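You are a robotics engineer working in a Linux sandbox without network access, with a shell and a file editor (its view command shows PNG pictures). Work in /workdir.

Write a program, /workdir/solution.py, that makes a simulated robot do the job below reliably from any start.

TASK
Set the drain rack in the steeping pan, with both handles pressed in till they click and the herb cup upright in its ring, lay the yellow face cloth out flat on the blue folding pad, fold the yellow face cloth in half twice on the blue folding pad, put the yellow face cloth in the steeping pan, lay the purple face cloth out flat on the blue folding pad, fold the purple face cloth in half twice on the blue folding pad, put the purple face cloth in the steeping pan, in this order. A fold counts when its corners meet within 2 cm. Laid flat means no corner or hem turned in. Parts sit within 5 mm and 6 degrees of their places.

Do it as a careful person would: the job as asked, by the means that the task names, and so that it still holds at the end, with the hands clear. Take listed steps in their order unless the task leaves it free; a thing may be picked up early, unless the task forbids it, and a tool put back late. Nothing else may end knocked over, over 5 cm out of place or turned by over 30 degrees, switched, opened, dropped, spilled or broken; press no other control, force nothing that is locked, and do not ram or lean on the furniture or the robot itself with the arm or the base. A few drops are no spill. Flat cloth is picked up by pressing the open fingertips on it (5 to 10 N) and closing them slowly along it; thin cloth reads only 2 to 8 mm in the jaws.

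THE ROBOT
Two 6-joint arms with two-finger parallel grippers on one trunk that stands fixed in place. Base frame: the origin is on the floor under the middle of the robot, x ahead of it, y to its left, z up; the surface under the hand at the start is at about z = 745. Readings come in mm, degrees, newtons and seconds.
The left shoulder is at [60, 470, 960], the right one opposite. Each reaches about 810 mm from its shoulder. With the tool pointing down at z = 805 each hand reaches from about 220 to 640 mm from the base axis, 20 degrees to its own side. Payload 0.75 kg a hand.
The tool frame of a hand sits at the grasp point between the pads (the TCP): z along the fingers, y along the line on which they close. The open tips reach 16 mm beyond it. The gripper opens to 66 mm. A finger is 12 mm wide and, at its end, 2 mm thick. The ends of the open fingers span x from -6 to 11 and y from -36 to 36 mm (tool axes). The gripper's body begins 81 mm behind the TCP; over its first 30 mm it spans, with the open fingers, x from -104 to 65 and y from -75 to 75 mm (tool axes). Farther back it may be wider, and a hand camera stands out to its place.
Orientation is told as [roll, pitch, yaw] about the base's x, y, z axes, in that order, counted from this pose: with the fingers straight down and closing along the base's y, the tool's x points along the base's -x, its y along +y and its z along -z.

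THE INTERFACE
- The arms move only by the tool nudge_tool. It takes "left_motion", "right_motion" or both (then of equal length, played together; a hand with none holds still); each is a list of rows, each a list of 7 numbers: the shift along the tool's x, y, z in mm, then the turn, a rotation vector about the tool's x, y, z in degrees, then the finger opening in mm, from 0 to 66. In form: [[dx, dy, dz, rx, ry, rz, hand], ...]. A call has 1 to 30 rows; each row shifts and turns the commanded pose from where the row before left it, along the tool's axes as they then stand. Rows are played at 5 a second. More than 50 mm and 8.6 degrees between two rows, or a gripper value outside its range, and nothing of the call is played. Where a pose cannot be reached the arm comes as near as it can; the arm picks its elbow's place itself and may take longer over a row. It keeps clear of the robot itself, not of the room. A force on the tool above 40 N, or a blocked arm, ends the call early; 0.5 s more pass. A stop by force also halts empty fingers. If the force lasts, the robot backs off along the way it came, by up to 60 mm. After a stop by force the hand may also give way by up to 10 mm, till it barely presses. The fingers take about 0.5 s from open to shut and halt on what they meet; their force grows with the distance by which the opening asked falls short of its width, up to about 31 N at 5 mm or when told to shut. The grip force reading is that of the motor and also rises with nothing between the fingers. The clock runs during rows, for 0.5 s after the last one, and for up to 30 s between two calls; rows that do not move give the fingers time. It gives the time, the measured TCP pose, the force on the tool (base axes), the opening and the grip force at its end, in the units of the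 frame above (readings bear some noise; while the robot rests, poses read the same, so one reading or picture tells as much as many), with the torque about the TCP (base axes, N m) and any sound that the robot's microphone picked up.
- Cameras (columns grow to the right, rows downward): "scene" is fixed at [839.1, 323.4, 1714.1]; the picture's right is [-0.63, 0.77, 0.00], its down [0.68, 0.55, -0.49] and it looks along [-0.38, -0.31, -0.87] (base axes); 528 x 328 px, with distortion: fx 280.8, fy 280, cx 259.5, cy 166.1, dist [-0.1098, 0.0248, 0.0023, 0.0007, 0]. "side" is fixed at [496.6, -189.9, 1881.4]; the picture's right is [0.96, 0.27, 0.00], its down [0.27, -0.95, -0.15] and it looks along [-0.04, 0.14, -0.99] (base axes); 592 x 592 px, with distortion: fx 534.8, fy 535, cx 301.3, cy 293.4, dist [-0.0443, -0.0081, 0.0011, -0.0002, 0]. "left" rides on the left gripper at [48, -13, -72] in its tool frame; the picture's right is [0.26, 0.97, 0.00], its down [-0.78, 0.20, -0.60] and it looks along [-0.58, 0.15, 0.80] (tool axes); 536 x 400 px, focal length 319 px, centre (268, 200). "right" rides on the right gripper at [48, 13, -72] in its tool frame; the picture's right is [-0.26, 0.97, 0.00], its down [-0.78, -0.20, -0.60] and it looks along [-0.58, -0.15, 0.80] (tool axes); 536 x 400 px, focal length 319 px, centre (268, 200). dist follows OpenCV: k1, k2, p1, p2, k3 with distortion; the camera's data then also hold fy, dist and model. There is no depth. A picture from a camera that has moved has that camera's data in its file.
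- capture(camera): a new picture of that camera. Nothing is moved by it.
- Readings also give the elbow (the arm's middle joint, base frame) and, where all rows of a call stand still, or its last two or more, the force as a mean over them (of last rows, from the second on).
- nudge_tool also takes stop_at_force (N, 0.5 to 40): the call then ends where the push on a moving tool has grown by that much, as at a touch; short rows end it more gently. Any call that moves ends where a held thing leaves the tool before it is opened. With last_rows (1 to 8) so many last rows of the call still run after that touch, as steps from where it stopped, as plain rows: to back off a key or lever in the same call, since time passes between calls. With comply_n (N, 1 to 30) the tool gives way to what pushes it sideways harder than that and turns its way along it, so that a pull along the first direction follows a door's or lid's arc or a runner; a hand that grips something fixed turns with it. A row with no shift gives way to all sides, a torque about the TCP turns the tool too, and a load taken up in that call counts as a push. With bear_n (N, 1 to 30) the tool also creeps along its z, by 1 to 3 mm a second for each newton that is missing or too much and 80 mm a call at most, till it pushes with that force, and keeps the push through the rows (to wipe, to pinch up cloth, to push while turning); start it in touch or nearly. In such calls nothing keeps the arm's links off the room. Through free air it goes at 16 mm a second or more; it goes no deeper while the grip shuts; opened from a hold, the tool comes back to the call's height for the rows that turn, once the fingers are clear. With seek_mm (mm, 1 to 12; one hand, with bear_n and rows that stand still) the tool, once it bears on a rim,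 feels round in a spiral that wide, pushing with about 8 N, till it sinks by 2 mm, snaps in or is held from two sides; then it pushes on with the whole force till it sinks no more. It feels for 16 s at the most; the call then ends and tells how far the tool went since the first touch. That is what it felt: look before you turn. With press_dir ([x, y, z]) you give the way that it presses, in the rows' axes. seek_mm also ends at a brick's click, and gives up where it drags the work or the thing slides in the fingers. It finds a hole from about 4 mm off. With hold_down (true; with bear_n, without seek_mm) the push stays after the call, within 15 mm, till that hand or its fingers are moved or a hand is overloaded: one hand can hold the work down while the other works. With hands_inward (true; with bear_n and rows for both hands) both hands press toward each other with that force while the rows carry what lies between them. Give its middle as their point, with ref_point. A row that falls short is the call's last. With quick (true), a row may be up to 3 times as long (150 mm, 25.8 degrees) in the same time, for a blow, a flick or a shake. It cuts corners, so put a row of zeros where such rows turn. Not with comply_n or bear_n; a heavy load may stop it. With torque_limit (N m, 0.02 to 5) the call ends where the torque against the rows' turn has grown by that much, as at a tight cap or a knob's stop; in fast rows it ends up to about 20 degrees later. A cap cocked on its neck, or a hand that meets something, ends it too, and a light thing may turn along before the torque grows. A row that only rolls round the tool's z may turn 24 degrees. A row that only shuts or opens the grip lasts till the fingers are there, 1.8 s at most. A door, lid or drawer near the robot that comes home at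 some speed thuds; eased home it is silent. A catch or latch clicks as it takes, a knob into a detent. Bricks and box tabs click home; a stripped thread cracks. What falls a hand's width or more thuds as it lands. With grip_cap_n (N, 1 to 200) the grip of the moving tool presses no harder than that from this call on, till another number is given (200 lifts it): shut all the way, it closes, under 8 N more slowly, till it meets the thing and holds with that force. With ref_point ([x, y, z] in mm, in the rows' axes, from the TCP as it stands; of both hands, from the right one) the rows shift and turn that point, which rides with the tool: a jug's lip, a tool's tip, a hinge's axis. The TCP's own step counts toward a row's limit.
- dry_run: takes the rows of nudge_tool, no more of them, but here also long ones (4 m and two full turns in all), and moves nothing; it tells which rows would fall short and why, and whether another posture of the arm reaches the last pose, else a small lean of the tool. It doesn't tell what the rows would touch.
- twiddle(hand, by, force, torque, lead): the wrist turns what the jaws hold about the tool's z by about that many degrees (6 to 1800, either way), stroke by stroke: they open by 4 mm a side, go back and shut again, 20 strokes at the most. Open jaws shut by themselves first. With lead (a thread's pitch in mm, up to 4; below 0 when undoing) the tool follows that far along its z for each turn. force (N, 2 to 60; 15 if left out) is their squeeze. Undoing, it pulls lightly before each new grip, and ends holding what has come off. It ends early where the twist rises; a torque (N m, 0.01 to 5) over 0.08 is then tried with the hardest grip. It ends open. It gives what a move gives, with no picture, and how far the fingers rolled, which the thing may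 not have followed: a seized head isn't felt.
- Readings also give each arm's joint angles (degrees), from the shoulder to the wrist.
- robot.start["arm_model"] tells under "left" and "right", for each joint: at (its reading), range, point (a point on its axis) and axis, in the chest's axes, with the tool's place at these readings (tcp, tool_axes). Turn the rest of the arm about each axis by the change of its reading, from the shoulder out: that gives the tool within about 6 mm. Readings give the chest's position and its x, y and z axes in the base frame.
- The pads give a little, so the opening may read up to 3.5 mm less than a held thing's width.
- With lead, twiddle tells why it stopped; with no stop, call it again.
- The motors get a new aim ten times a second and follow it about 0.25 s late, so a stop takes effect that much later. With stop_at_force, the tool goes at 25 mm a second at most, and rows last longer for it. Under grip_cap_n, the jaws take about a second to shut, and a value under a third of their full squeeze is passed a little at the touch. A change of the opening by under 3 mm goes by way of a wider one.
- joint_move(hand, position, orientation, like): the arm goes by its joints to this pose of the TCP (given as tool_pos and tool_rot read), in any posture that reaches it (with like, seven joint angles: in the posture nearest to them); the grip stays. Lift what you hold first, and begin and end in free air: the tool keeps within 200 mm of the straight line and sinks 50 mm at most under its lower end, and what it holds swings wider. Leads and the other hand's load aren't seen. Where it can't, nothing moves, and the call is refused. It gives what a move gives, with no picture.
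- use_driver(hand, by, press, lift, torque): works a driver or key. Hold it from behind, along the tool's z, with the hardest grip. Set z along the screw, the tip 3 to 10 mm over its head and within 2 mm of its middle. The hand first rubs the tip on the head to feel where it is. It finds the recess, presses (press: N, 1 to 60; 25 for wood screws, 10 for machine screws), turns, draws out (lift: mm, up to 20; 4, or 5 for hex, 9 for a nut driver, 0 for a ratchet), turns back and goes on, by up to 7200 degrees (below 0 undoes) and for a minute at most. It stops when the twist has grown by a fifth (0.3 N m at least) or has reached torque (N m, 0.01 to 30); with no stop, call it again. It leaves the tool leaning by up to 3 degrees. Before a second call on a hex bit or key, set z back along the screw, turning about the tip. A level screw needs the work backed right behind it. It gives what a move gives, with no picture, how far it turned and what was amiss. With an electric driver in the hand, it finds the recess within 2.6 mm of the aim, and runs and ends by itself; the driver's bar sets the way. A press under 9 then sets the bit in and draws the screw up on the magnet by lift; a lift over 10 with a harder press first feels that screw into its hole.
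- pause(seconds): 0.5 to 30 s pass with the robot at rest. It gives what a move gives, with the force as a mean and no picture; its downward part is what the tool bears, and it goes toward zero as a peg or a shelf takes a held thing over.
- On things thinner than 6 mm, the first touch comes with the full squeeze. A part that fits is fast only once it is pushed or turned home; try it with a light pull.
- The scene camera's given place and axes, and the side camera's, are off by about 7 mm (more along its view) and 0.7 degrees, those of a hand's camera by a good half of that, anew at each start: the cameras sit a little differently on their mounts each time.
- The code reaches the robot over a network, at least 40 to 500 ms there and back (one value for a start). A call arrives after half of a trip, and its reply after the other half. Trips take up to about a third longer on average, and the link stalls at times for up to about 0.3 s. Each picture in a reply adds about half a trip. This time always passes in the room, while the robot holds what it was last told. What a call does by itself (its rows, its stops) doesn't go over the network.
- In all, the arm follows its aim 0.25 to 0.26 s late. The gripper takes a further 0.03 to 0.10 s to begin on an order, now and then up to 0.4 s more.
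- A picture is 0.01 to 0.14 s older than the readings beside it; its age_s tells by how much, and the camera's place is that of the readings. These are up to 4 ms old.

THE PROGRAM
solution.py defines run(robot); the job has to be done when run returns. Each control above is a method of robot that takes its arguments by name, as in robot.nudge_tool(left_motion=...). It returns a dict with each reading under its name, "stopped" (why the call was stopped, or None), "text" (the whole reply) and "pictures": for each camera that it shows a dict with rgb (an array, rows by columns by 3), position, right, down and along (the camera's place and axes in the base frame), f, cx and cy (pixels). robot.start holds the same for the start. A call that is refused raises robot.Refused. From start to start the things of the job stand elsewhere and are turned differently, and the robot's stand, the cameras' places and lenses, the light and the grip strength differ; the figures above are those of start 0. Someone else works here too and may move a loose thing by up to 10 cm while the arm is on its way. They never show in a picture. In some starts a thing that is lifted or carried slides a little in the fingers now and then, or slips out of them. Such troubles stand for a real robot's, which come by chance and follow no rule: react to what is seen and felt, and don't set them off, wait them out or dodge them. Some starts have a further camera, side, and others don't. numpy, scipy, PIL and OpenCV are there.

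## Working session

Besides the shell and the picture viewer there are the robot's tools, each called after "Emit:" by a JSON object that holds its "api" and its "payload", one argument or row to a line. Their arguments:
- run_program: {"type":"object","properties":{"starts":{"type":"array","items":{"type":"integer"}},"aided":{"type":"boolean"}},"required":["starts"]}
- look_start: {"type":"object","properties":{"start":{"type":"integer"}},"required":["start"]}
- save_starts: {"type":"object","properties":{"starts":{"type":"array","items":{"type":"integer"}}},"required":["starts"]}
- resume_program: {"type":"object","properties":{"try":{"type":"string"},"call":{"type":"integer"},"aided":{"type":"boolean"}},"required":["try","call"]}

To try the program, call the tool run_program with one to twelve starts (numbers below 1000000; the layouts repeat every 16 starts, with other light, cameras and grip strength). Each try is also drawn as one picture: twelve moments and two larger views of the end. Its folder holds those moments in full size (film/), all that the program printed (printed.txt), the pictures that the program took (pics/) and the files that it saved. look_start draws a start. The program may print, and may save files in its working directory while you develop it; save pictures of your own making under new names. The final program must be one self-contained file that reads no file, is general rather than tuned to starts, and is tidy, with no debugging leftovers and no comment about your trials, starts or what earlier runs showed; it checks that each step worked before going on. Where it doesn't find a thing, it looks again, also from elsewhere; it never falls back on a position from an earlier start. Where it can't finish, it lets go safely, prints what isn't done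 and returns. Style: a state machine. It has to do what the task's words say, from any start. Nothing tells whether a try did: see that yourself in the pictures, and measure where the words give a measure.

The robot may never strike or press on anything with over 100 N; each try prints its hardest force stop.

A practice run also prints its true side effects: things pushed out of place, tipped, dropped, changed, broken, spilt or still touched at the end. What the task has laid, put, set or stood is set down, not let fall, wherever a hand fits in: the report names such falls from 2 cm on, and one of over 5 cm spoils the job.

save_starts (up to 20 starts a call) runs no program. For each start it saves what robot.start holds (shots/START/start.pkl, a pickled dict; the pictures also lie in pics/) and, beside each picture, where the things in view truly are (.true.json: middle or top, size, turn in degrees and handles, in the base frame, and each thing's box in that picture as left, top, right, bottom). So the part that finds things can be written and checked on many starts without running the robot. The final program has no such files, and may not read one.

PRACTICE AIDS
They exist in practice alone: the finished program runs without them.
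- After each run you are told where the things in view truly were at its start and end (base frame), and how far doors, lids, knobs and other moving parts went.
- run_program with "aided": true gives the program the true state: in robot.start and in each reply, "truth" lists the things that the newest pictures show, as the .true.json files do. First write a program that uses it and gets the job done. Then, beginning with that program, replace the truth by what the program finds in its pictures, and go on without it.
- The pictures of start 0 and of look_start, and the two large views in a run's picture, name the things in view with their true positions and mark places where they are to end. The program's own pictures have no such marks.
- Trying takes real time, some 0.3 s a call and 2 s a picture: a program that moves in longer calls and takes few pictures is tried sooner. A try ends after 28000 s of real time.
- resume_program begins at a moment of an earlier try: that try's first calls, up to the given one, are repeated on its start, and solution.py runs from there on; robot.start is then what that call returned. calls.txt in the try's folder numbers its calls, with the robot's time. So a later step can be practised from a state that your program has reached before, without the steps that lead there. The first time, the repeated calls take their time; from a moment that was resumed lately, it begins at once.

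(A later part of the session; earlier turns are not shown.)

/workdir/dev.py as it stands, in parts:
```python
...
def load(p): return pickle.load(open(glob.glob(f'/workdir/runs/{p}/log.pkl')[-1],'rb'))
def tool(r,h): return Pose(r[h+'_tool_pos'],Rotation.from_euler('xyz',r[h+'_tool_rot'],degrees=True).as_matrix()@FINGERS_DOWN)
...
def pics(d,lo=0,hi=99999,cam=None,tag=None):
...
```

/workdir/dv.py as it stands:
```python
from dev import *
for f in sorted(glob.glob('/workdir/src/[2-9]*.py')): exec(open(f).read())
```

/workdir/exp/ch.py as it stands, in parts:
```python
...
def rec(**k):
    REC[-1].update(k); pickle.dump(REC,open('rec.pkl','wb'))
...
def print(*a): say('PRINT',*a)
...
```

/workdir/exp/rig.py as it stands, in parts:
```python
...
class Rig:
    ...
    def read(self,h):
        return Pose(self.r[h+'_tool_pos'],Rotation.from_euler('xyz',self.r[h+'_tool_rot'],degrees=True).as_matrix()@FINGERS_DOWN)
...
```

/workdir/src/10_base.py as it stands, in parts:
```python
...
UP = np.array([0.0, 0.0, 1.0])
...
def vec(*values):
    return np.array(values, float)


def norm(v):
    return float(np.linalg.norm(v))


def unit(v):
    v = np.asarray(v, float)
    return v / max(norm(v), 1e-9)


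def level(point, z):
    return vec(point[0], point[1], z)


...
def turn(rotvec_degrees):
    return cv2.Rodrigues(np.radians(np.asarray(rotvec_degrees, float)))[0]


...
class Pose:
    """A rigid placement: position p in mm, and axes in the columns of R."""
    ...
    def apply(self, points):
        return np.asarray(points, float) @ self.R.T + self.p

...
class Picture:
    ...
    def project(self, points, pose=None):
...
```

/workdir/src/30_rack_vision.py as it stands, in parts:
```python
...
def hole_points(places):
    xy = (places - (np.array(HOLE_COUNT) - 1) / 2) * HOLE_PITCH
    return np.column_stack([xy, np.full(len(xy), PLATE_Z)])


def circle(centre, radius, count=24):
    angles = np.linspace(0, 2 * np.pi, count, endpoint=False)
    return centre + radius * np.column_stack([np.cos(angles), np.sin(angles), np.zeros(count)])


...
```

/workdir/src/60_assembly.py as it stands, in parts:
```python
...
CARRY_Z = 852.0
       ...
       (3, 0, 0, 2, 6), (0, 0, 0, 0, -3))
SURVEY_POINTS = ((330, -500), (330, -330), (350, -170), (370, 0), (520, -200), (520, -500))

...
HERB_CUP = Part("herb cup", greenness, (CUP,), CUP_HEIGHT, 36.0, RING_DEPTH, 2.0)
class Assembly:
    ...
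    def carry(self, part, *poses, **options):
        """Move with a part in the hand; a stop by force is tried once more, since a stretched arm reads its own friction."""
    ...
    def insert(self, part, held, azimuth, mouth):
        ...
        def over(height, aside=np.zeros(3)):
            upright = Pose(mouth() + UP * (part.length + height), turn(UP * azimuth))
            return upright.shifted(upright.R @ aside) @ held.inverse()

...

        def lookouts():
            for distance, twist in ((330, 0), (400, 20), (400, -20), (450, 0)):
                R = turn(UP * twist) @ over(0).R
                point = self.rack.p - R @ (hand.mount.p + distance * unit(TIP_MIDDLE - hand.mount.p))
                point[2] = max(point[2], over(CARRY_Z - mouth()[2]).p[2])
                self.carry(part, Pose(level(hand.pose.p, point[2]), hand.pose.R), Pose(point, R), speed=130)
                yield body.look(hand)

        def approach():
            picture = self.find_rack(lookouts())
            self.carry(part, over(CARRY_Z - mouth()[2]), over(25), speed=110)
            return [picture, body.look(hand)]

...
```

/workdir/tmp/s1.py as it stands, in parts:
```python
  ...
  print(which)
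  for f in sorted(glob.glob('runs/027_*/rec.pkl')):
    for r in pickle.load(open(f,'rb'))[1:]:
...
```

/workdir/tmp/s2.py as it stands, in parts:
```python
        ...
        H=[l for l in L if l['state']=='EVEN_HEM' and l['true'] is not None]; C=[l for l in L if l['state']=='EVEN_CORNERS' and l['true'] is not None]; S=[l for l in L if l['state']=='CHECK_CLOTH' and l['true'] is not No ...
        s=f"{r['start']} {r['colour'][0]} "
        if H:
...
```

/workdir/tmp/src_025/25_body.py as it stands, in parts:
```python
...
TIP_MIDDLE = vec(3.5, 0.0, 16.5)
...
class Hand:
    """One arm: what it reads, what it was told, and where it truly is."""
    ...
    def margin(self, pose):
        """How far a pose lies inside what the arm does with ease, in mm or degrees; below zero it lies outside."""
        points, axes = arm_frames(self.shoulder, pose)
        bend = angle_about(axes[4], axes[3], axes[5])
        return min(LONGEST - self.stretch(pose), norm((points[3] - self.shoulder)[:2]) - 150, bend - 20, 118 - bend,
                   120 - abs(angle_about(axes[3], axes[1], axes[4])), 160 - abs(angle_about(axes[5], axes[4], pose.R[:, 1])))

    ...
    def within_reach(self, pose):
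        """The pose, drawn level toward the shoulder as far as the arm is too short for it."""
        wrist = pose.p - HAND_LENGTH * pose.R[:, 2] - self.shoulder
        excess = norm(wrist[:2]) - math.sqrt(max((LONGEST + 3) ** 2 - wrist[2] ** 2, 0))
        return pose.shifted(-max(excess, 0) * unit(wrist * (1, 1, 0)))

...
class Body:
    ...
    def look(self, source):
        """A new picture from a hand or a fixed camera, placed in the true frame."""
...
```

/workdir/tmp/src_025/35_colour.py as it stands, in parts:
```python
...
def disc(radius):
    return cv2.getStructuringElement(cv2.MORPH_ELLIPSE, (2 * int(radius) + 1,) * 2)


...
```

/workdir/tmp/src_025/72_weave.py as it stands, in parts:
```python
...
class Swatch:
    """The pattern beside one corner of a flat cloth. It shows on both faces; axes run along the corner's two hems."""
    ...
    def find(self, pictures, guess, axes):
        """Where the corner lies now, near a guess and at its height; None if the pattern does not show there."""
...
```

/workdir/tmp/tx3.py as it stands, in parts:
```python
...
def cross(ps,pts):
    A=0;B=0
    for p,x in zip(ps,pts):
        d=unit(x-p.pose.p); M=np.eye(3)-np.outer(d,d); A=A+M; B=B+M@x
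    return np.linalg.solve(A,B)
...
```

```bash
cd /workdir && cat > tmp/s4.py <<'E'
import pickle,glob,numpy as np,sys
I=lambda a:np.round(a).astype(int).tolist()
for f in sorted(glob.glob('runs/%s_*/rec.pkl'%sys.argv[1])):
    for r in pickle.load(open(f,'rb'))[1:]:
        if 'fold_twice_Pl' not in r or r.get('mid') is None: continue
        L=r['looks']; ix=r['ix']; P=r['fold_twice_Pl'];o=r['off']
        H=[l for l in L if l['state']=='EVEN_HEM' and l['true'] is not None][-1]['true'][ix]; S=[l for l in L if l['state']=='EVEN_CORNERS' and l['true'] is not None][0]['true'][ix]
        E=r['fold_twice_El']
        print(r['start'],r['colour'][0],'jaw',P['jaw'],E['jaw'],'F',I(P['F']),'off',I(P['off']),'shut',I(P['shut']-P['spot']),'TmBm',I((H-o-P['shut'])[2:]),'mid z',I(r['mid'][ix][2:,2]-749),'tilt',E['tilt'],'end',I((S-o-E['tips'])[:,:2]))
E
./py tmp/s4.py 027 | sed 's/, /,/g'; grep -n -A22 "== cloth purple" runs/027_start81/dev.log | cut -c1-230 | head -5;  grep -n "fold_twice\|  P l\|GAPS" runs/027_start81/dev.log | cut -c1-200 | tail -42 | head -30
```

```text
72 y jaw 4.0 3.9 F [0,-3,7] off [0,4,-8] shut [0,5,-10] TmBm [[-68,1,6],[-67,9,1]] mid z [31,23] tilt 22 end [[-75,-23],[-70,-27],[-67,-32],[-62,-18]]
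73 y jaw 4.0 4.1 F [-4,6,19] off [0,5,1] shut [-3,5,-8] TmBm [[-64,5,7],[-64,13,1]] mid z [28,22] tilt 22 end [[-67,-19],[-66,-21],[-64,-29],[-63,-15]]
73 p jaw 3.6 3.5 F [-2,2,13] off [4,2,2] shut [0,3,-5] TmBm [[-67,1,1],[-69,7,-6]] mid z [36,29] tilt 22 end [[-63,-23],[-62,-26],[-64,-38],[-65,-20]]
74 y jaw 3.9 3.7 F [-2,-1,13] off [-1,-1,2] shut [-4,3,-7] TmBm [[-63,5,10],[-63,15,-4]] mid z [34,18] tilt 21 end [[-61,-27],[-57,-51],[-65,-21],[-63,-9]]
74 p jaw 2.9 2.6 F [-3,0,17] off [-1,0,2] shut [-4,4,-8] TmBm [[-59,-2,7],[-62,8,-5]] mid z [15,3] tilt 23 end [[-63,-23],[-62,-28],[-53,-25],[-117,135]]
75 y jaw 4.4 4.4 F [2,0,11] off [3,1,3] shut [-3,2,-5] TmBm [[-65,6,3],[-65,13,-7]] mid z [39,15] tilt 22 end [[-65,-22],[-65,-20],[-61,-32],[-64,-13]]
75 p jaw 3.4 3.4 F [1,2,13] off [3,0,3] shut [-3,2,-6] TmBm [[-66,7,8],[-63,13,3]] mid z [34,25] tilt 22 end [[-63,-21],[-67,-17],[-61,-24],[-65,-6]]
76 y jaw 4.1 4.1 F [0,2,15] off [1,1,2] shut [-5,2,-7] TmBm [[-65,8,7],[-62,12,-5]] mid z [33,15] tilt 22 end [[-64,-25],[-62,-26],[-67,-30],[-64,-16]]
76 p jaw 5.3 5.2 F [2,-4,8] off [2,3,2] shut [-3,7,-5] TmBm [[-63,-1,2],[-65,9,-3]] mid z [35,17] tilt 22 end [[-66,-15],[-67,-26],[-56,-30],[-61,-14]]
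77 y jaw 3.3 2.7 F [1,3,17] off [2,1,1] shut [-1,6,-9] TmBm [[-59,5,4],[-63,12,-4]] mid z [41,8] tilt 21 end [[-65,-28],[-63,-28],[-52,-23],[-59,-8]]
77 p jaw 3.5 3.2 F [2,2,8] off [1,2,2] shut [-2,3,-6] TmBm [[-64,11,3],[-65,20,-3]] mid z [32,27] tilt 22 end [[-74,-18],[-69,-21],[-62,-27],[-63,-14]]
78 y jaw 3.6 3.6 F [-1,6,18] off [3,2,2] shut [-3,4,-8] TmBm [[-64,6,7],[-63,17,5]] mid z [35,21] tilt 21 end [[-67,-20],[-67,-19],[-62,-14],[-64,-6]]
78 p jaw 3.9 3.5 F [3,4,17] off [4,2,2] shut [-2,3,-7] TmBm [[-71,11,11],[-68,17,-4]] mid z [23,11] tilt 21 end [[-64,-25],[-70,-27],[-75,-15],[-68,-4]]
79 y jaw 3.8 3.8 F [-3,3,16] off [2,0,2] shut [-3,3,-7] TmBm [[-66,-1,4],[-67,6,2]] mid z [27,19] tilt 22 end [[-65,-24],[-61,-26],[-57,-24],[-60,-9]]
79 p jaw 3.9 2.7 F [-4,8,19] off [0,2,2] shut [-4,5,-9] TmBm [[-60,3,7],[-63,8,-4]] mid z [31,15] tilt 21 end [[-48,-26],[-49,-23],[-56,-13],[-98,144]]
79 p jaw 3.2 2.6 F [3,1,15] off [1,2,2] shut [-3,5,-8] TmBm [[-60,11,9],[-61,19,6]] mid z [33,26] tilt 22 end [[-64,-20],[-64,-20],[-57,-13],[-59,5]]
80 y jaw 3.7 3.5 F [-3,3,14] off [1,0,3] shut [-4,1,-6] TmBm [[-60,9,6],[-62,15,-1]] mid z [33,17] tilt 22 end [[-54,-26],[-52,-25],[-52,-26],[-59,-7]]
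80 p jaw 3.3 2.7 F [1,4,15] off [2,-1,2] shut [-2,2,-8] TmBm [[-65,18,4],[-65,12,-4]] mid z [26,3] tilt 22 end [[-52,-62],[-65,-24],[-61,-13],[-85,158]]
81 y jaw 3.4 3.3 F [-4,5,14] off [4,1,3] shut [-2,0,-5] TmBm [[-64,2,5],[-66,10,-7]] mid z [31,18] tilt 22 end [[-60,-25],[-63,-32],[-60,-31],[-63,-16]]
81 p jaw 2.9 2.3 F [0,5,14] off [4,0,3] shut [-1,3,-7] TmBm [[-60,15,6],[-63,11,-2]] mid z [26,7] tilt 22 end [[-22,-81],[-61,-24],[-54,-15],[-72,155]]
82 y jaw 3.9 3.8 F [-1,2,17] off [0,1,2] shut [-3,4,-7] TmBm [[-59,6,5],[-63,18,5]] mid z [27,18] tilt 22 end [[-60,-18],[-58,-23],[-55,-22],[-62,-9]]
82 p jaw 4.2 4.2 F [-2,1,16] off [1,3,2] shut [-5,4,-7] TmBm [[-64,2,8],[-65,9,1]] mid z [35,27] tilt 22 end [[-68,-20],[-64,-24],[-60,-26],[-60,-12]]
137:== cloth purple {'st_share': 0.15, 'st_gap': 12, 'st_roll': 24, 'st_carry': 24, 'st_lay': 24}
138-> fold_once [336] t=581.0 real=922
139-  P l scoop skew 25 roll 12.0 spot [566.1, 99.4] az -66 span 44 lean 36 off [1.6, 3.1, 2.2] F [7.0, 2.0, 16.0] shut [2.1, 3.4, -0.7] jaw 2.4
140-  P r scoop skew 10 roll 12.0 spot [554.1, -145.5] az 78 span 44 lean 36 off [1.8, -1.4, 0.4] F [12.0, 1.0, 11.0] shut [3.5, -2.1, -0.9] jaw 2.2
141-  E l [312.7, 100.2, 767.8] err [-0.0, 2.9, -2.3] F [-0.0, 0.0, -1.0] way 0 tilt 20 2.4
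156:  GAPS [[2.0, -6.0], [-5.4, -3.9]] true [[5.2, -7.9], [1.2, -8.0]]
164:  GAPS [[4.0, -8.0], [-5.4, -3.9]] true [[4.2, -7.9], [1.2, -9.0]]
166:> fold_twice [371] t=635.7 real=1010
167:  P l scoop skew 0 roll 0 spot [366.3, 97.1] az 6 span 54 lean 12 off [3.2, 2.5, 2.9] F [-4.0, 10.0, 18.0] shut [-0.9, 5.6, -7.9] jaw 2.4
168:SETBACK fold_twice the pinch caught one layer only
176:  GAPS [[6.0, -4.5], [-2.7, -0.7]] true [[5.1, -6.9], [-0.9, -6.0]]
184:  GAPS [[2.0, -7.0], [-7.5, -3.2]] true [[3.1, -5.9], [-0.8, -8.0]]
186:> fold_twice [389] t=664.9 real=1056
187:  P l scoop skew 0 roll 0 spot [368.3, 96.8] az 7 span 54 lean 12 off [3.1, 1.8, 2.8] F [-6.0, 7.0, 14.0] shut [-0.8, 3.4, -7.2] jaw 2.5
188:SETBACK fold_twice the pinch caught one layer only
196:  GAPS [[3.0, -3.0], [-3.0, 3.1]] true [[4.1, -3.9], [1.1, -3.0]]
204:  GAPS [[2.0, -6.0], [-3.8, 0.1]] true [[3.1, -3.9], [2.1, -4.0]]
206:> fold_twice [409] t=697.9 real=1107
207:  P l scoop skew 0 roll 0 spot [366.4, 94.2] az 0 span 54 lean 12 off [2.1, 1.2, 2.6] F [-3.0, 4.0, 18.0] shut [-0.4, 5.1, -7.9] jaw 2.6
208:SETBACK fold_twice the pinch caught one layer only
216:  GAPS [[2.0, -5.0], [-4.0, 3.1]] true [[2.1, -4.0], [1.1, -3.0]]
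218:> fold_twice [418] t=715.8 real=1131
219:  P l scoop skew 0 roll 0 spot [368.9, 97.6] az 8 span 54 lean 12 off [3.2, 1.8, 2.8] F [-6.0, 7.0, 15.0] shut [-1.1, 4.5, -7.5] jaw 2.4
220:SETBACK fold_twice the pinch caught one layer only
228:  GAPS [[1.0, 5.0], [-3.3, 8.1]] true [[2.9, 3.1], [2.9, 3.1]]
230:> fold_twice [427] t=734.2 real=1160
231:  P l scoop skew 0 roll 0 spot [366.3, 100.4] az -1 span 54 lean 12 off [0.6, 0.2, 2.6] F [-3.0, 2.0, 12.0] shut [-0.7, 4.5, -7.7] jaw 2.3
232:SETBACK fold_twice the pinch caught one layer only
240:  GAPS [[1.0, 4.0], [-2.3, 8.2]] true [[2.9, 3.1], [2.9, 4.1]]
242:> fold_twice [436] t=756.4 real=1197
243:  P l scoop skew 0 roll 0 spot [367.6, 103.3] az 6 span 54 lean 12 off [2.6, 1.6, 3.2] F [-4.0, 3.0, 13.0] shut [-1.6, 2.8, -6.2] jaw 2.5
244:SETBACK fold_twice the pinch caught one layer only
252:  GAPS [[1.0, 5.0], [-0.0, 11.0]] true [[2.9, 3.1], [3.9, 4.1]]
254:> fold_twice [445] t=774.9 real=1225
255:  P l scoop skew 0 roll 0 spot [366.2, 101.4] az -2 span 54 lean 12 off [3.8, -0.8, 3.0] F [2.0, -0.0, 10.0] shut [1.3, 3.4, -4.7] jaw 2.5
```

```bash
cd /workdir && ./py tmp/v.py 027_start81 369 376 - 4 480; cat tmp/v.py; ls runs/027_start81/P | sed -n '1,400p' | tr '\n' ' ' | sed 's/.pkl//g' | cut -c600-900
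```

```text
2
from dv import *
import sys
run,lo,hi=sys.argv[1],int(sys.argv[2]),int(sys.argv[3])
cam=sys.argv[4].split(',') if len(sys.argv)>4 and sys.argv[4]!='-' else None
P=pics(run,lo,hi,cam)
cols=int(sys.argv[5]) if len(sys.argv)>5 else 4
w=int(sys.argv[6]) if len(sys.argv)>6 else 380
showp(P[:24],cols,w); print(len(P))
 0445 0453 0454 0462 0469 0470 0472 0473 0481 0486 0487 0497 0498 0510 0511 0519 0524 0525 0533 0538 0539 0547 0552 0553 0563 0564 0574 
```

View /workdir/tmp/a.png

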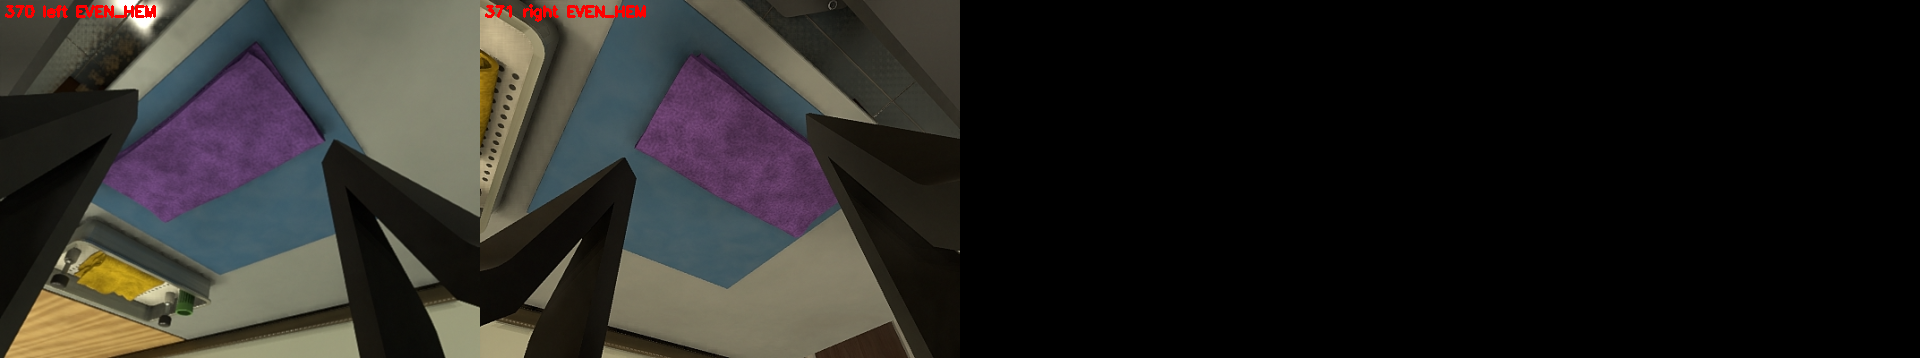

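```bash
cd /workdir && ./py tmp/v.py 027_start83 136 152 right 4 440
```

```text
5
```

View /workdir/tmp/a.png

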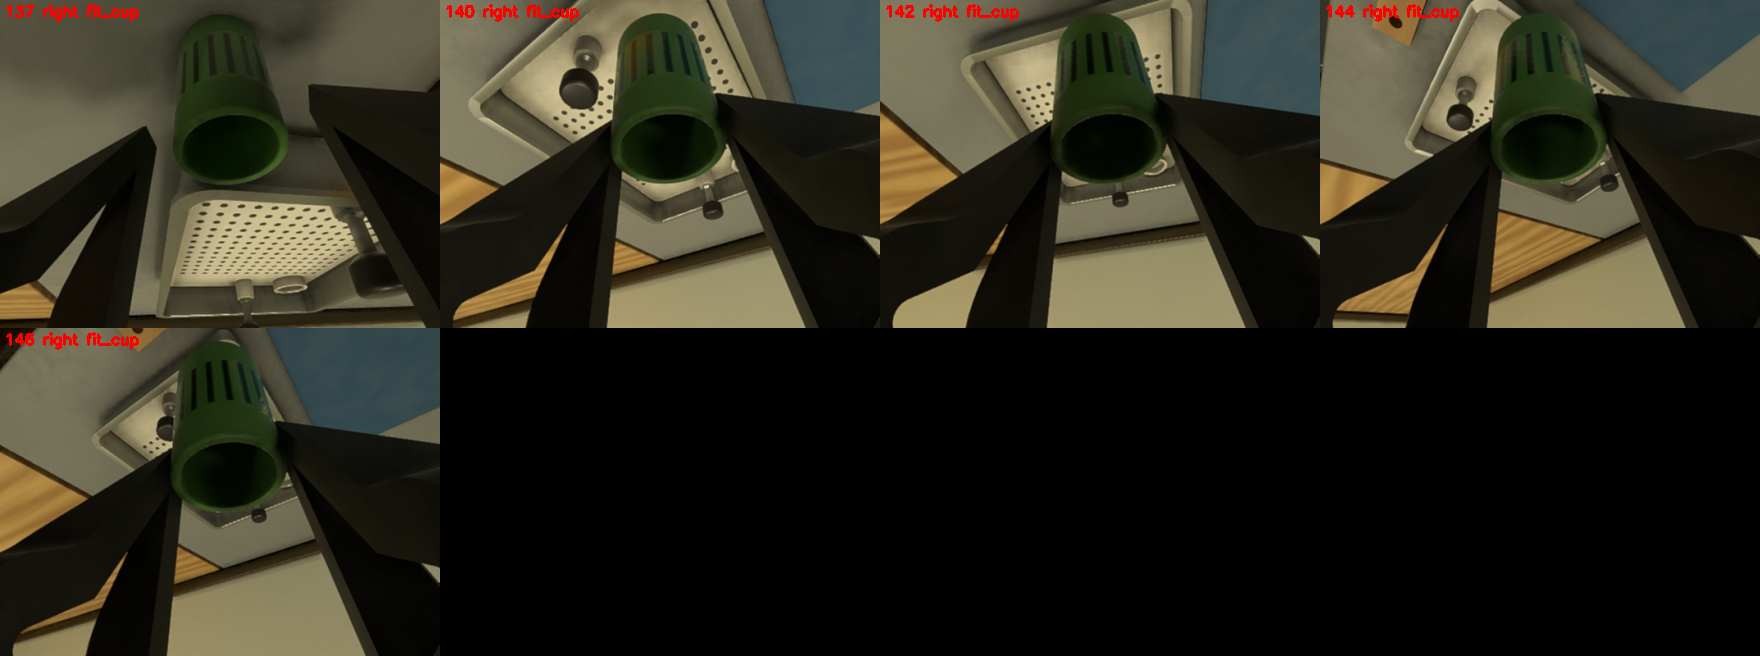

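```bash
cd /workdir && cat src/25_body.py
```

```text
# ---------------------------------------------------------------- moving

OPEN = 66.0
FINGER_TIP = vec(7.7, 33.4, 17.0)
TIP_MIDDLE = vec(3.5, 0.0, 16.5)
FRICTION = vec(0.18, 1.15, 0.62, 0.2, 0.33, 0.28)
LONGEST = 582.0


class Hand:
    """One arm: what it reads, what it was told, and where it truly is."""

    def __init__(self, side, start):
        self.side = side
        self.sign = 1 if side == "left" else -1
        self.shoulder = vec(*start["arm_model"][side]["point"][1]) + start["chest position"]
        self.errors = np.zeros(len(ERROR_SPREAD))
        self.friction = FRICTION.copy()
        self.droop = vec(0, -0.25, -0.1, 0, 0.05, 0)
        self.way = np.zeros(6)
        self.take(start)
        self.command = self.reading
        self.mount = self.reading.inverse() @ Picture(start["pictures"][side]).pose
        self.asked = min(self.opening, OPEN)
        self.goal = self.pose

    def take(self, reply):
        angles = Rotation.from_euler("xyz", reply[self.side + "_tool_rot"], degrees=True)
        self.reading = Pose(reply[self.side + "_tool_pos"], angles.as_matrix() @ FINGERS_DOWN)
        self.opening = float(reply[self.side + "_opening"])
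        self.force = vec(*reply.get(self.side + "_mean force", reply[self.side + "_ft_force"]))

    @property
    def pose(self):
        return true_tool(self.shoulder, self.reading, self.errors)

    def reading_for(self, pose):
        reading = pose
        for _ in range(4):
            found = true_tool(self.shoulder, reading, self.errors)
            reading = Pose(reading.p + pose.p - found.p, pose.R @ found.R.T @ reading.R)
        return reading

    def stretch(self, pose):
        """How far the wrist would be from the shoulder."""
        return norm(pose.p - HAND_LENGTH * pose.R[:, 2] - self.shoulder)

    def margin(self, pose):
        """How far a pose lies inside what the arm does with ease, in mm or degrees; below zero it lies outside."""
        points, axes = arm_frames(self.shoulder, pose)
        bend = angle_about(axes[4], axes[3], axes[5])
        return min(LONGEST - self.stretch(pose), norm((points[3] - self.shoulder)[:2]) - 150, bend - 20, 118 - bend,
                   120 - abs(angle_about(axes[3], axes[1], axes[4])), 160 - abs(angle_about(axes[5], axes[4], pose.R[:, 1])))

    def balls(self, pose=None):
        """Rows of centre and radius that together enclose the arm."""
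        pose = pose or self.pose
        shoulder, _, elbow, wrist = arm_frames(self.shoulder, pose)[0][:4]
        links = np.vstack([np.linspace(shoulder, elbow, 8), np.linspace(elbow, wrist, 8), np.linspace(wrist, pose.p, 7)[:4]])
        half = self.opening / 2
        gripper = np.array([(2, side * (half + flare), z, radius) for side in (-1, 1)
                            for flare, z, radius in ((1, 11, 9), (7, 0, 12), (12, -15, 17), (17, -35, 24), (10, -65, 36))]
                           + [(48, 0, -72, 36), (-70, 0, -96, 42), (0, 45, -96, 42), (0, -45, -96, 42)])
        return np.vstack([np.column_stack([links, np.full(len(links), 52.0)]),
                          np.column_stack([pose.apply(gripper[:, :3]), gripper[:, 3]])])

    @property
    def tips(self):
        return self.pose.apply(TIP_MIDDLE)

    def within_reach(self, pose):
        """The pose, drawn level toward the shoulder as far as the arm is too short for it."""
        wrist = pose.p - HAND_LENGTH * pose.R[:, 2] - self.shoulder
        excess = norm(wrist[:2]) - math.sqrt(max((LONGEST + 3) ** 2 - wrist[2] ** 2, 0))
        return pose.shifted(-max(excess, 0) * unit(wrist * (1, 1, 0)))

    def between(self, a, b, count):
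        """Poses from one to another; the tool swings about the upright the way that its wrist can go."""
        facings = [bearing(np.cross(pose.R[:, 1], UP)) for pose in (a, b)]
        outward = [bearing(pose.p - self.shoulder) for pose in (a, b)]
        swing = wrap(facings[1] - outward[1]) - wrap(facings[0] - outward[0]) + wrap(outward[1] - outward[0])
        unswung = Pose(b.p, turn(-UP * swing) @ b.R)
        poses = [(a.toward(unswung, share), share) for share in np.linspace(0, 1, count + 1)[1:]]
        return [Pose(pose.p, turn(UP * swing * share) @ pose.R) for pose, share in poses]

    def row_to(self, command, opening):
        step = self.command.inverse() @ command
        shift, spin = step.p, rotvec(step.R)
        shift, spin = shift * min(1, 49.5 / max(norm(shift), 1)), spin * min(1, 8.5 / max(norm(spin), 1))
        self.command = self.command @ Pose(shift, turn(spin))
        self.asked = float(np.clip(opening, 0, OPEN))
        return [*map(float, shift), *map(float, spin), self.asked]

    def commands(self, poses, ease):
        """Commands that lead each joint by its friction, and at last let it rest where it is wanted."""
        result, before = [], self.reading
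        for pose in poses:
            wanted = self.reading_for(pose)
            steps = joint_steps(self.shoulder, before, wanted)
            if np.abs(steps).max() > 0.02 or not result:
                self.way = np.clip(steps / 0.08, -1, 1)
            result.append(swung(self.shoulder, wanted, self.droop + self.friction * self.way))
            before = wanted
        self.goal = poses[-1]
        return result + ([result[-1], swung(self.shoulder, before, self.droop)] if ease else [])

    def learn(self):
        """After a free move, correct each joint's lead by what it fell short."""
        short = np.clip(joint_steps(self.shoulder, self.reading, self.reading_for(self.goal)), -1, 1)
        self.droop = np.clip(self.droop + 0.4 * short, -2.5, 2.5)
        self.friction = np.clip(self.friction + 0.3 * short * self.way, 0.3 * FRICTION, 2 * FRICTION)

    def aim(self, point, lean, toward=0.0, twist=0.0):
        """Tool axes at a point: leant away from the shoulder, that lean swung by toward, the tool turned by twist."""
        outward = bearing(point - self.shoulder)
        return turn(heading(outward + toward + 90) * -lean) @ turn(UP * (outward + twist)) @ FINGERS_DOWN

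    def viewpoint(self, point, distance, lean=0.0, toward=0.0, twist=0.0):
        """A pose from which the camera sees a point between the fingertips, leant more if the arm is too short."""
        sight = unit(TIP_MIDDLE - self.mount.p)
        while True:
            R = self.aim(point, lean, toward, twist)
            pose = Pose(point - R @ (self.mount.p + sight * distance), R)
            if self.stretch(pose) < LONGEST - 10 or lean > 60:
                return pose
            lean, toward = lean + 2, toward * 0.95


class Body:
    """Both arms and the cameras."""

    def __init__(self, robot):
        self.robot = robot
        self.left, self.right = Hand("left", robot.start), Hand("right", robot.start)
        self.hands = (self.left, self.right)
        self.fixed = [name for name in ("scene", "side") if name in robot.start["pictures"]]
        self.heard = ""

    def gap(self, poses):
        """The room left between the arms when they take these poses."""
        a, b = (hand.balls(poses.get(hand)) for hand in self.hands)
        return float((np.linalg.norm(a[:, None, :3] - b[:, :3], axis=2) - a[:, 3:] - b[:, 3]).min())

    def other(self, hand):
        return self.right if hand is self.left else self.left

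    def play(self, rows, **options):
        """Play rows for each hand named; tells why they were stopped, if they were."""
        for first in range(0, len(next(iter(rows.values()))), 30):
            motions = {hand.side + "_motion": part[first:first + 30] for hand, part in rows.items()}
            reply = self.robot.nudge_tool(**motions, **options)
            self.heard += reply["text"]
            for hand in self.hands:
                hand.take(reply)
                if hand.side + " hand out of reach" in reply["text"]:
                    hand.command = swung(hand.shoulder, hand.reading, hand.droop + 0.5 * hand.friction * hand.way)
                    hand.goal = hand.pose
            if reply["stopped"]:
                for hand in rows:
                    hand.command, hand.goal = hand.reading, hand.pose
                return reply["stopped"]
        return None

    def travel(self, ways, speed=170.0, spin=30.0, opening=None, ease=True, free=True, **options):
        """Lead each hand through its poses; the hands keep in step."""
        starts = {hand: hand.pose for hand in ways}
        tracks = {hand: [] for hand in ways}
        for leg in range(max(map(len, ways.values()))):
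            ends = {hand: way[min(leg, len(way) - 1)] for hand, way in ways.items()}
            seconds = 0.2
            for hand in ways:
                first = hand.between(starts[hand], ends[hand], 4)[0]
                seconds = max(seconds, 4 * norm(first.p - starts[hand].p) / speed,
                              4 * norm(rotvec(first.R @ starts[hand].R.T)) / spin)
            for hand in ways:
                tracks[hand] += map(hand.within_reach, hand.between(starts[hand], ends[hand], math.ceil(5 * seconds)))
            starts = ends
        rows = {hand: [hand.row_to(command, hand.asked if opening is None else opening)
                       for command in hand.commands(track, ease)] for hand, track in tracks.items()}
        stopped = self.play(rows, **options)
        if ease and free and not stopped:
            for hand in ways:
                hand.learn()
        return stopped

    def go(self, hand, *poses, **options):
        return self.travel({hand: poses}, **options)

    def settle(self, goals, within=1.0, tries=3):
        """Repeat the last bit of a free move until the hands are where they should be."""
        for _ in range(tries):
            off = {hand: [pose] for hand, pose in goals.items() if norm((hand.pose.p - pose.p) * (1, 1, 0.3)) > within}
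            if not off:
                break
            self.travel(off)

    def reset(self, hand, pose):
        """Go to a pose in free air by the joints, which also tells the command exactly."""
        command = hand.reading_for(pose)
        angles = Rotation.from_matrix(command.R @ FINGERS_DOWN).as_euler("xyz", degrees=True)
        reply = self.robot.joint_move(hand=hand.side, position=command.p.tolist(), orientation=angles.tolist())
        for each in self.hands:
            each.take(reply)
        hand.command, hand.goal = (hand.reading, hand.pose) if reply["stopped"] else (command, pose)

    def grip(self, hands, opening, seconds=0.2, **options):
        count = max(1, round(5 * seconds))
        return self.play({hand: [hand.row_to(hand.command, width) for width in np.linspace(hand.asked, opening, count + 1)[1:]]
                          for hand in hands}, **options)

    def look(self, source):
        """A new picture from a hand or a fixed camera, placed in the true frame."""
        if isinstance(source, str):
            picture = Picture(self.robot.capture(camera=source)["pictures"][source])
            picture.tool = None
        else:
            picture = Picture(self.robot.capture(camera=source.side)["pictures"][source.side])
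            source.reading = picture.reading = picture.pose @ source.mount.inverse()
            picture.tool, picture.opening = source.pose, source.opening
            picture.pose = picture.tool @ true_mount(source.mount, source.errors)
        picture.balls = np.vstack([hand.balls() for hand in self.hands if hand is not source])
        return picture
```

```bash
cd /workdir && cat > tmp/l1.py <<'E'
from dv import *
import pickle
ref=pics('027_start83',140,140)[0]
g=ref.rgb.astype(int); hid=(g.max(2)<70)|((g[...,1]>g[...,0]+8)&(g[...,1]>g[...,2]+20)); hid=cv2.morphologyEx(hid.astype(np.uint8),cv2.MORPH_OPEN,disc(6)); hid=cv2.dilate(cv2.morphologyEx(hid,cv2.MORPH_CLOSE,disc(9)),disc(4))>0
hid[:220,208:345]=True
holes=hole_points(np.array([(i,j) for i in range(14) for j in range(13)]))
for s in range(72,84):
    P=pics(f'027_start{s}',0,999,['right'],'fit_cup'); p=[p for p in P if 30<p.e['hands']['right']['opening']<40][0]
    st=pickle.load(open('shots/0/start.pkl','rb')); h=Hand('right',st)
    t=[t for t in p.e['truth'] if t['name']=='drain rack']
    if not t: print(s,'none'); continue
    rack=Pose(level(vec(*t[0]['centre']),749),turn(UP*90)); R=p.tool.R; out=[]
    for d,a in((330,0),(330,.5),(330,-.5),(400,.5),(400,-.5),(330,.6),(330,-.6)):
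        sight=unit(unit(TIP_MIDDLE-h.mount.p)+h.mount.R@vec(a,-.4*abs(a),0))
        pose=Pose(rack.p-R@(h.mount.p+d*sight),R); pose.p[2]=max(pose.p[2],925); q=h.within_reach(pose); p.pose=q@h.mount
        px=p.project(rack.apply(holes)).astype(int); ok=(px>4).all(1)&(px<(530,395)).all(1); px=px[ok]
        out.append(f'{(~hid[px[:,1],px[:,0]]).sum():3d} z{q.p[2]:.0f} m{h.margin(q):.0f}')
    print(s,' | '.join(out))
E
timeout 200 ./py tmp/l1.py
```

```text
72  14 z936 m38 |  81 z938 m32 | 122 z954 m45 | 111 z990 m38 | 140 z1010 m20 |  76 z933 m30 | 105 z951 m37
73  24 z925 m27 | 104 z925 m38 | 124 z933 m14 | 121 z938 m44 | 141 z980 m24 | 108 z925 m40 | 109 z936 m13
74  17 z936 m28 |  82 z938 m33 | 123 z953 m35 | 111 z991 m43 | 146 z1008 m45 |  76 z933 m34 | 108 z950 m37
75  17 z935 m28 |  81 z937 m35 | 124 z953 m33 | 110 z989 m45 | 144 z1008 m43 |  76 z932 m36 | 108 z950 m33
76  18 z925 m21 |  96 z925 m30 | 124 z941 m16 | 116 z955 m38 | 142 z991 m27 |  97 z925 m32 | 109 z941 m16
77  16 z934 m30 |  82 z937 m37 | 122 z952 m31 | 110 z989 m48 | 147 z1007 m42 |  78 z932 m38 | 107 z950 m31
78  17 z936 m30 |  82 z937 m38 | 123 z954 m36 | 111 z990 m48 | 144 z1010 m45 |  76 z932 m40 | 107 z951 m37
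79  24 z925 m27 | 105 z925 m38 | 124 z934 m14 | 121 z938 m44 | 142 z982 m24 | 109 z925 m40 | 109 z937 m13
80  17 z936 m29 |  82 z937 m38 | 122 z954 m35 | 111 z989 m47 | 146 z1010 m45 |  76 z932 m39 | 107 z951 m36
81  14 z936 m34 |  81 z936 m44 | 121 z954 m33 | 111 z988 m44 | 142 z1010 m44 |  78 z931 m45 | 109 z952 m32
82  17 z936 m28 |  82 z937 m33 | 122 z954 m36 | 110 z989 m43 | 146 z1010 m45 |  76 z932 m34 | 108 z951 m37
83  15 z925 m29 |  85 z926 m22 | 120 z948 m40 | 119 z975 m3 | 137 z1002 m46 |  88 z925 m21 | 108 z947 m42
```

```bash
cd /workdir && python3 - <<'E'
s=open('src/60_assembly.py').read()
old=s[s.index("        def lookouts():"):s.index("        def approach():")]
new='''        def lookouts():
            """Pictures of the rack; a wide part hides the middle of the view, so they are taken past its side."""
            for distance, beside in LOOKOUTS[part is HERB_CUP:]:
                sight = unit(unit(TIP_MIDDLE - hand.mount.p) + hand.mount.R @ vec(beside, -0.4 * abs(beside), 0))
                point = self.rack.p - over(0).R @ (hand.mount.p + distance * sight)
                point[2] = max(point[2], over(CARRY_Z - mouth()[2]).p[2])
                self.carry(part, Pose(level(hand.pose.p, point[2]), hand.pose.R), Pose(point, over(0).R), speed=130)
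                yield body.look(hand)

'''
s=s.replace(old,new).replace("SURVEY_POINTS =","LOOKOUTS = ((330, 0), (340, -0.5), (400, -0.4), (390, 0.5), (450, -0.5))\nSURVEY_POINTS =")
open('src/60_assembly.py','w').write(s)
E
cat > tmp/g1.py <<'E'
import pickle,glob,numpy as np,sys
I=lambda a:np.round(a).astype(int).tolist()
E=[];D=[];T=[]
for f in sorted(glob.glob('runs/%s_*/rec.pkl'%sys.argv[1])):
    for r in pickle.load(open(f,'rb'))[1:]:
        L=r['looks']; ix=r['ix']; f0=L[0]['true'][ix]; k=0
        for l in L:
            if l['state']=='EVEN_HEM' and l.get('gaps') is not None:
                c=l['true'][ix]; g=np.array([c[1]-c[0],c[2]-c[3]])[:,:2]; E.append([k,*(l['gaps']-g).ravel()]); D.append([k,*(c-f0)[[0,3],:2].ravel()]); k+=1
            elif l['state']=='EVEN_HEM': print('none',r['start'])
E=np.array(E);D=np.array(D)
for k in range(5):
    m=(E[:,0]==k) if k<4 else E[:,0]>=4
    print(k,m.sum(),'err',E[m,1:].mean(0).round(1),E[m,1:].std(0).round(1),np.abs(E[m,1:]).max(0).round(),'Bmove',D[m,1:].mean(0).round(1),D[m,1:].std(0).round(1))
print(np.abs(E[:,1:]+0).mean(0),(E[:,1:]-D[:,1:]).std(0))
E
./py tmp/g1.py 027
```

```text
0 23 err [-2.9 -2.1 -2.2  0.9] [4.4 3.6 4.4 3.5] [11.  9. 15.  7.] Bmove [-0.8 -0.7 -0.1  0.8] [3.1 1.7 2.3 1.2]
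1 22 err [-1.3 -0.6 -1.  -0.3] [4.3 3.4 2.9 4.1] [10. 11.  8. 10.] Bmove [-0.4 -0.5  0.1  0.5] [5.6 2.3 3.7 1.8]
2 21 err [-2.3  0.8 -1.3 -0.3] [5.2 4.2 4.  3.3] [14. 14. 11.  7.] Bmove [-1.   1.1 -1.   0.8] [6.8 3.9 3.1 2.3]
3 15 err [-2.1  1.   0.3 -0.8] [3.9 3.7 2.4 2.9] [8. 8. 4. 5.] Bmove [-0.6  2.7 -0.9  0.4] [8.3 5.3 3.5 3.1]
4 22 err [ 0.1 -0.4 -0.7  2.6] [3.  1.8 4.2 2.7] [5. 4. 6. 7.] Bmove [-2.1 -0.5  0.9 -1.3] [4.3 4.8 3.9 3.2]
[3.68756439 2.63418674 3.15370508 2.92516785] [5.61896694 3.96508257 4.88038765 3.8593625 ]
```

```bash
cd /workdir && cat > tmp/c1.py <<'E'
from dv import *
import pickle,sys
tiles=[]
for f in sorted(glob.glob('runs/027_*/rec.pkl'))[int(sys.argv[2]):]:
    for r in pickle.load(open(f,'rb'))[1:]:
        L=[l for l in r['looks'] if l['state']==sys.argv[1] and l['true'] is not None]
        if not L or len(tiles)>=18: continue
        l=L[0]; c=l['true'][r['ix']]; P=pics(f.split('/')[1],min(l['n']),max(l['n']))
        for p in P[-1:]:
            px=p.project(c-r['off']); m=px[:2].mean(0).astype(int); S=5; H=32
            im=cv2.resize(cv2.getRectSubPix(p.rgb,(2*H,2*H),(m[0]-.5,m[1]-.5)),None,fx=S,fy=S,interpolation=cv2.INTER_CUBIC); im=np.clip(im*1.5,0,255).astype(np.uint8)
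            for q,col in zip(px,((255,0,0),(0,255,0),(0,255,255),(255,255,255))): cv2.circle(im,tuple(((q-m+H+.5)*S).astype(int).tolist()),2,col,-1)
            cv2.putText(im,f"{r['start']}",(3,15),0,.5,(255,0,0)); tiles.append(im)
tiles+=[tiles[0]*0]*(-len(tiles)%6)
cv2.imwrite('tmp/a.png',np.vstack([np.hstack(tiles[i:i+6]) for i in range(0,len(tiles),6)])[...,::-1])
E
timeout 200 ./py tmp/c1.py EVEN_CORNERS 0
```

```text
(no output)
```

View /workdir/tmp/a.png

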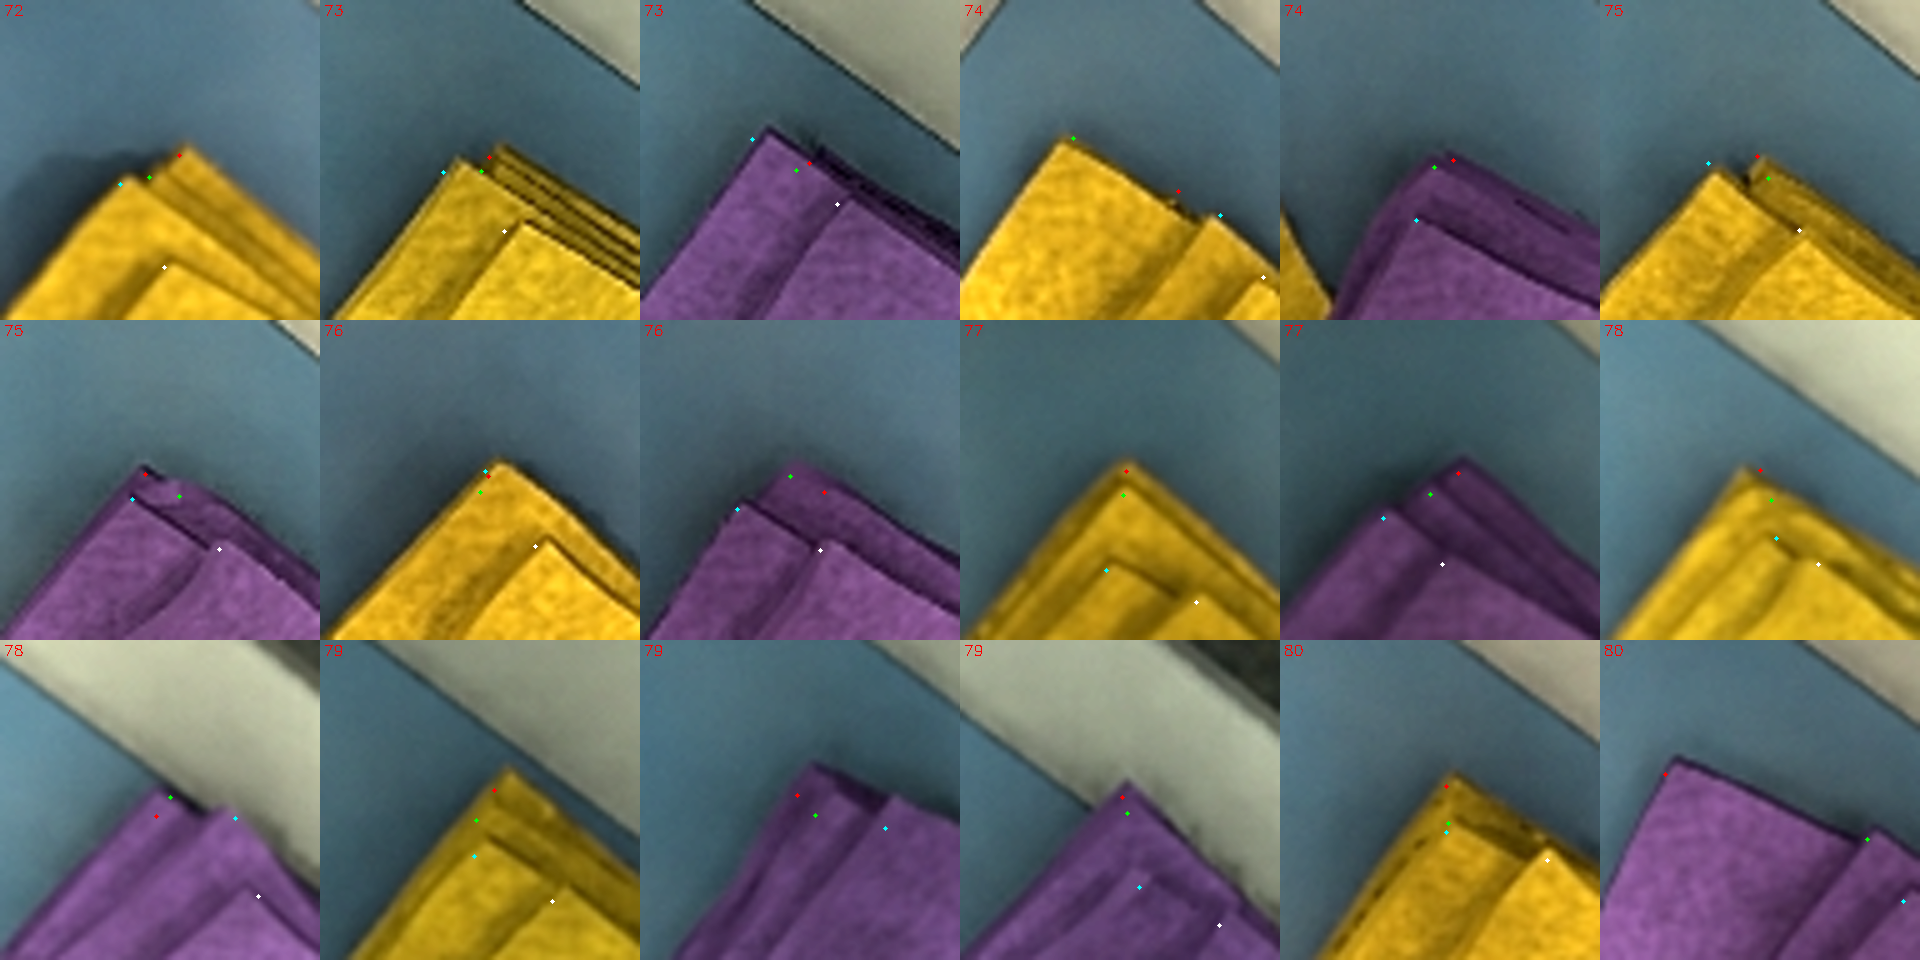

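```bash
cd /workdir && cat > tmp/d1.py <<'E'
from dv import *
import pickle,sys
def cycles(run):
    for f in sorted(glob.glob(f'runs/{run}_*/rec.pkl')):
        d=f.split('/')[1]
        for r in pickle.load(open(f,'rb'))[1:]:
            if len(r['looks'])<2 or r['ix'] is None: continue
            r['dir']=d; L=r['looks']; r['P']=lambda l,d=d:pics(d,min(l['n']),max(l['n']))
            r['flat']=r['P'](L[0]); r['close']=pics(d,max(L[0]['n'])+1,max(L[0]['n'])+4)[:2]
            q=L[0]['quad']; lw=unit(q[3]+q[2]-q[0]-q[1]); r['axes']=np.array([-np.cross(UP,lw),lw]); r['q']=q
            yield r
def swatches(r):
    q=r['q']; return {k:Swatch(r['flat']+r['close'],r['colour'],q[k],np.array([unit(q[j]-q[k]) for j in (k^1,3-k)])) for k in (1,2,3)}
E
cat > tmp/g2.py <<'E'
exec(open('tmp/d1.py').read())
out=[]
for r in cycles('027'):
    S=swatches(r); ax=r['axes']; f0=r['looks'][0]['true'][r['ix']]
    row=dict(start=r['start'],col=r['colour'],flat=(r['q']-f0)[:,:2],looks=[])
    for st,mx in(('EVEN_HEM',2),('EVEN_CORNERS',3)):
      for l in [l for l in r['looks'] if l['state']==st and l['true'] is not None][:mx]:
        c=l['true'][r['ix']]; P=r['P'](l); e=dict(st=st,true=c,quad=l['quad'],sw={})
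        if st=='EVEN_CORNERS' and norm(c[3]-c[0])>50: continue
        for k,side,z in(((1,1,759),(2,-1,759)) if st=='EVEN_HEM' else ((3,1,769),)):
            e['sw'][k]=[(S[k].find([p],level(c[k],z),ax*[[1],[side]]),S[k].score) for p in P]
        row['looks'].append(e)
    if r.get('mid') is not None:
        p=pics(r['dir'],r['mid_n'],r['mid_n'])[0]; c=r['mid'][r['ix']]
        row['looks'].append(dict(st='mid',true=c,sw={1:[(S[1].find([p],level(c[1],759),ax),S[1].score)]}))
    out.append(row)
pickle.dump(out,open('tmp/g2.pkl','wb'))
E
time timeout 550 ./py tmp/g2.py; cat > tmp/g3.py <<'E'
import pickle,numpy as np
np.set_printoptions(precision=1,suppress=True,linewidth=200)
O=pickle.load(open('tmp/g2.pkl','rb'))
F=np.array([r['flat'] for r in O]); print('flat corner err mean',F.mean(0).tolist() and F.mean(0),'\nstd',F.std(0),'\nstd after common',(F-F.mean(1,keepdims=True)).std(0))
for st,k in(('EVEN_HEM',1),('EVEN_HEM',2),('mid',1),('EVEN_CORNERS',3)):
    for j in range(2):
        E=[np.append((e['sw'][k][j][0]-e['true'][k])[:2]-r['flat'][3 if k==2 else 0],[e['sw'][k][j][1]*100,e['true'][k][2]]) for r in O for e in r['looks'] if e['st']==st and len(e['sw'][k])>j and e['sw'][k][j][0] is not None]
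        n=sum(e['st']==st for r in O for e in r['looks'])
        if E: E=np.array(E); print(st,k,j,len(E),n,E.mean(0),E.std(0),np.abs(E[:,:2]).max(0))
E
./py tmp/g3.py
```

```text
flat corner err mean [[ 3.8  0. ]
 [ 3.1 -0.3]
 [ 2.8  1.1]
 [ 3.8  0.7]] 
std [[3.1 3.2]
 [3.2 4.7]
 [4.5 4.9]
 [4.3 2.9]] 
std after common [[2.  1.7]
 [2.3 2.2]
 [1.8 2.3]
 [1.5 1.7]]
EVEN_HEM 1 0 44 45 [ -2.3   0.2  54.  762.6] [ 3.   3.6 10.2  3.3] [7.4 9.6]
EVEN_HEM 1 1 44 45 [ -1.9  -1.3  53.9 762.4] [2.3 2.7 8.  3.3] [6.7 6. ]
EVEN_HEM 2 0 44 45 [ -1.   -0.3  52.5 763.8] [2.9 3.9 9.1 3. ] [ 9.  10.8]
EVEN_HEM 2 1 44 45 [ -1.9  -0.4  58.  763.7] [2.8 3.3 6.7 2.8] [8.7 7. ]
mid 1 0 22 22 [ -1.6  -0.6  62.4 763.2] [2.1 2.8 7.4 3. ] [6.2 7. ]
EVEN_CORNERS 3 0 46 46 [  0.7  -0.5  61.1 770.2] [2.7 4.  9.7 2. ] [ 8.  10.5]
EVEN_CORNERS 3 1 45 46 [ -0.7   0.8  56.6 770.2] [ 2.3  2.9 11.3  2. ] [5.5 6.6]
real	0m22.633s
user	0m21.472s
sys	0m0.637s
```

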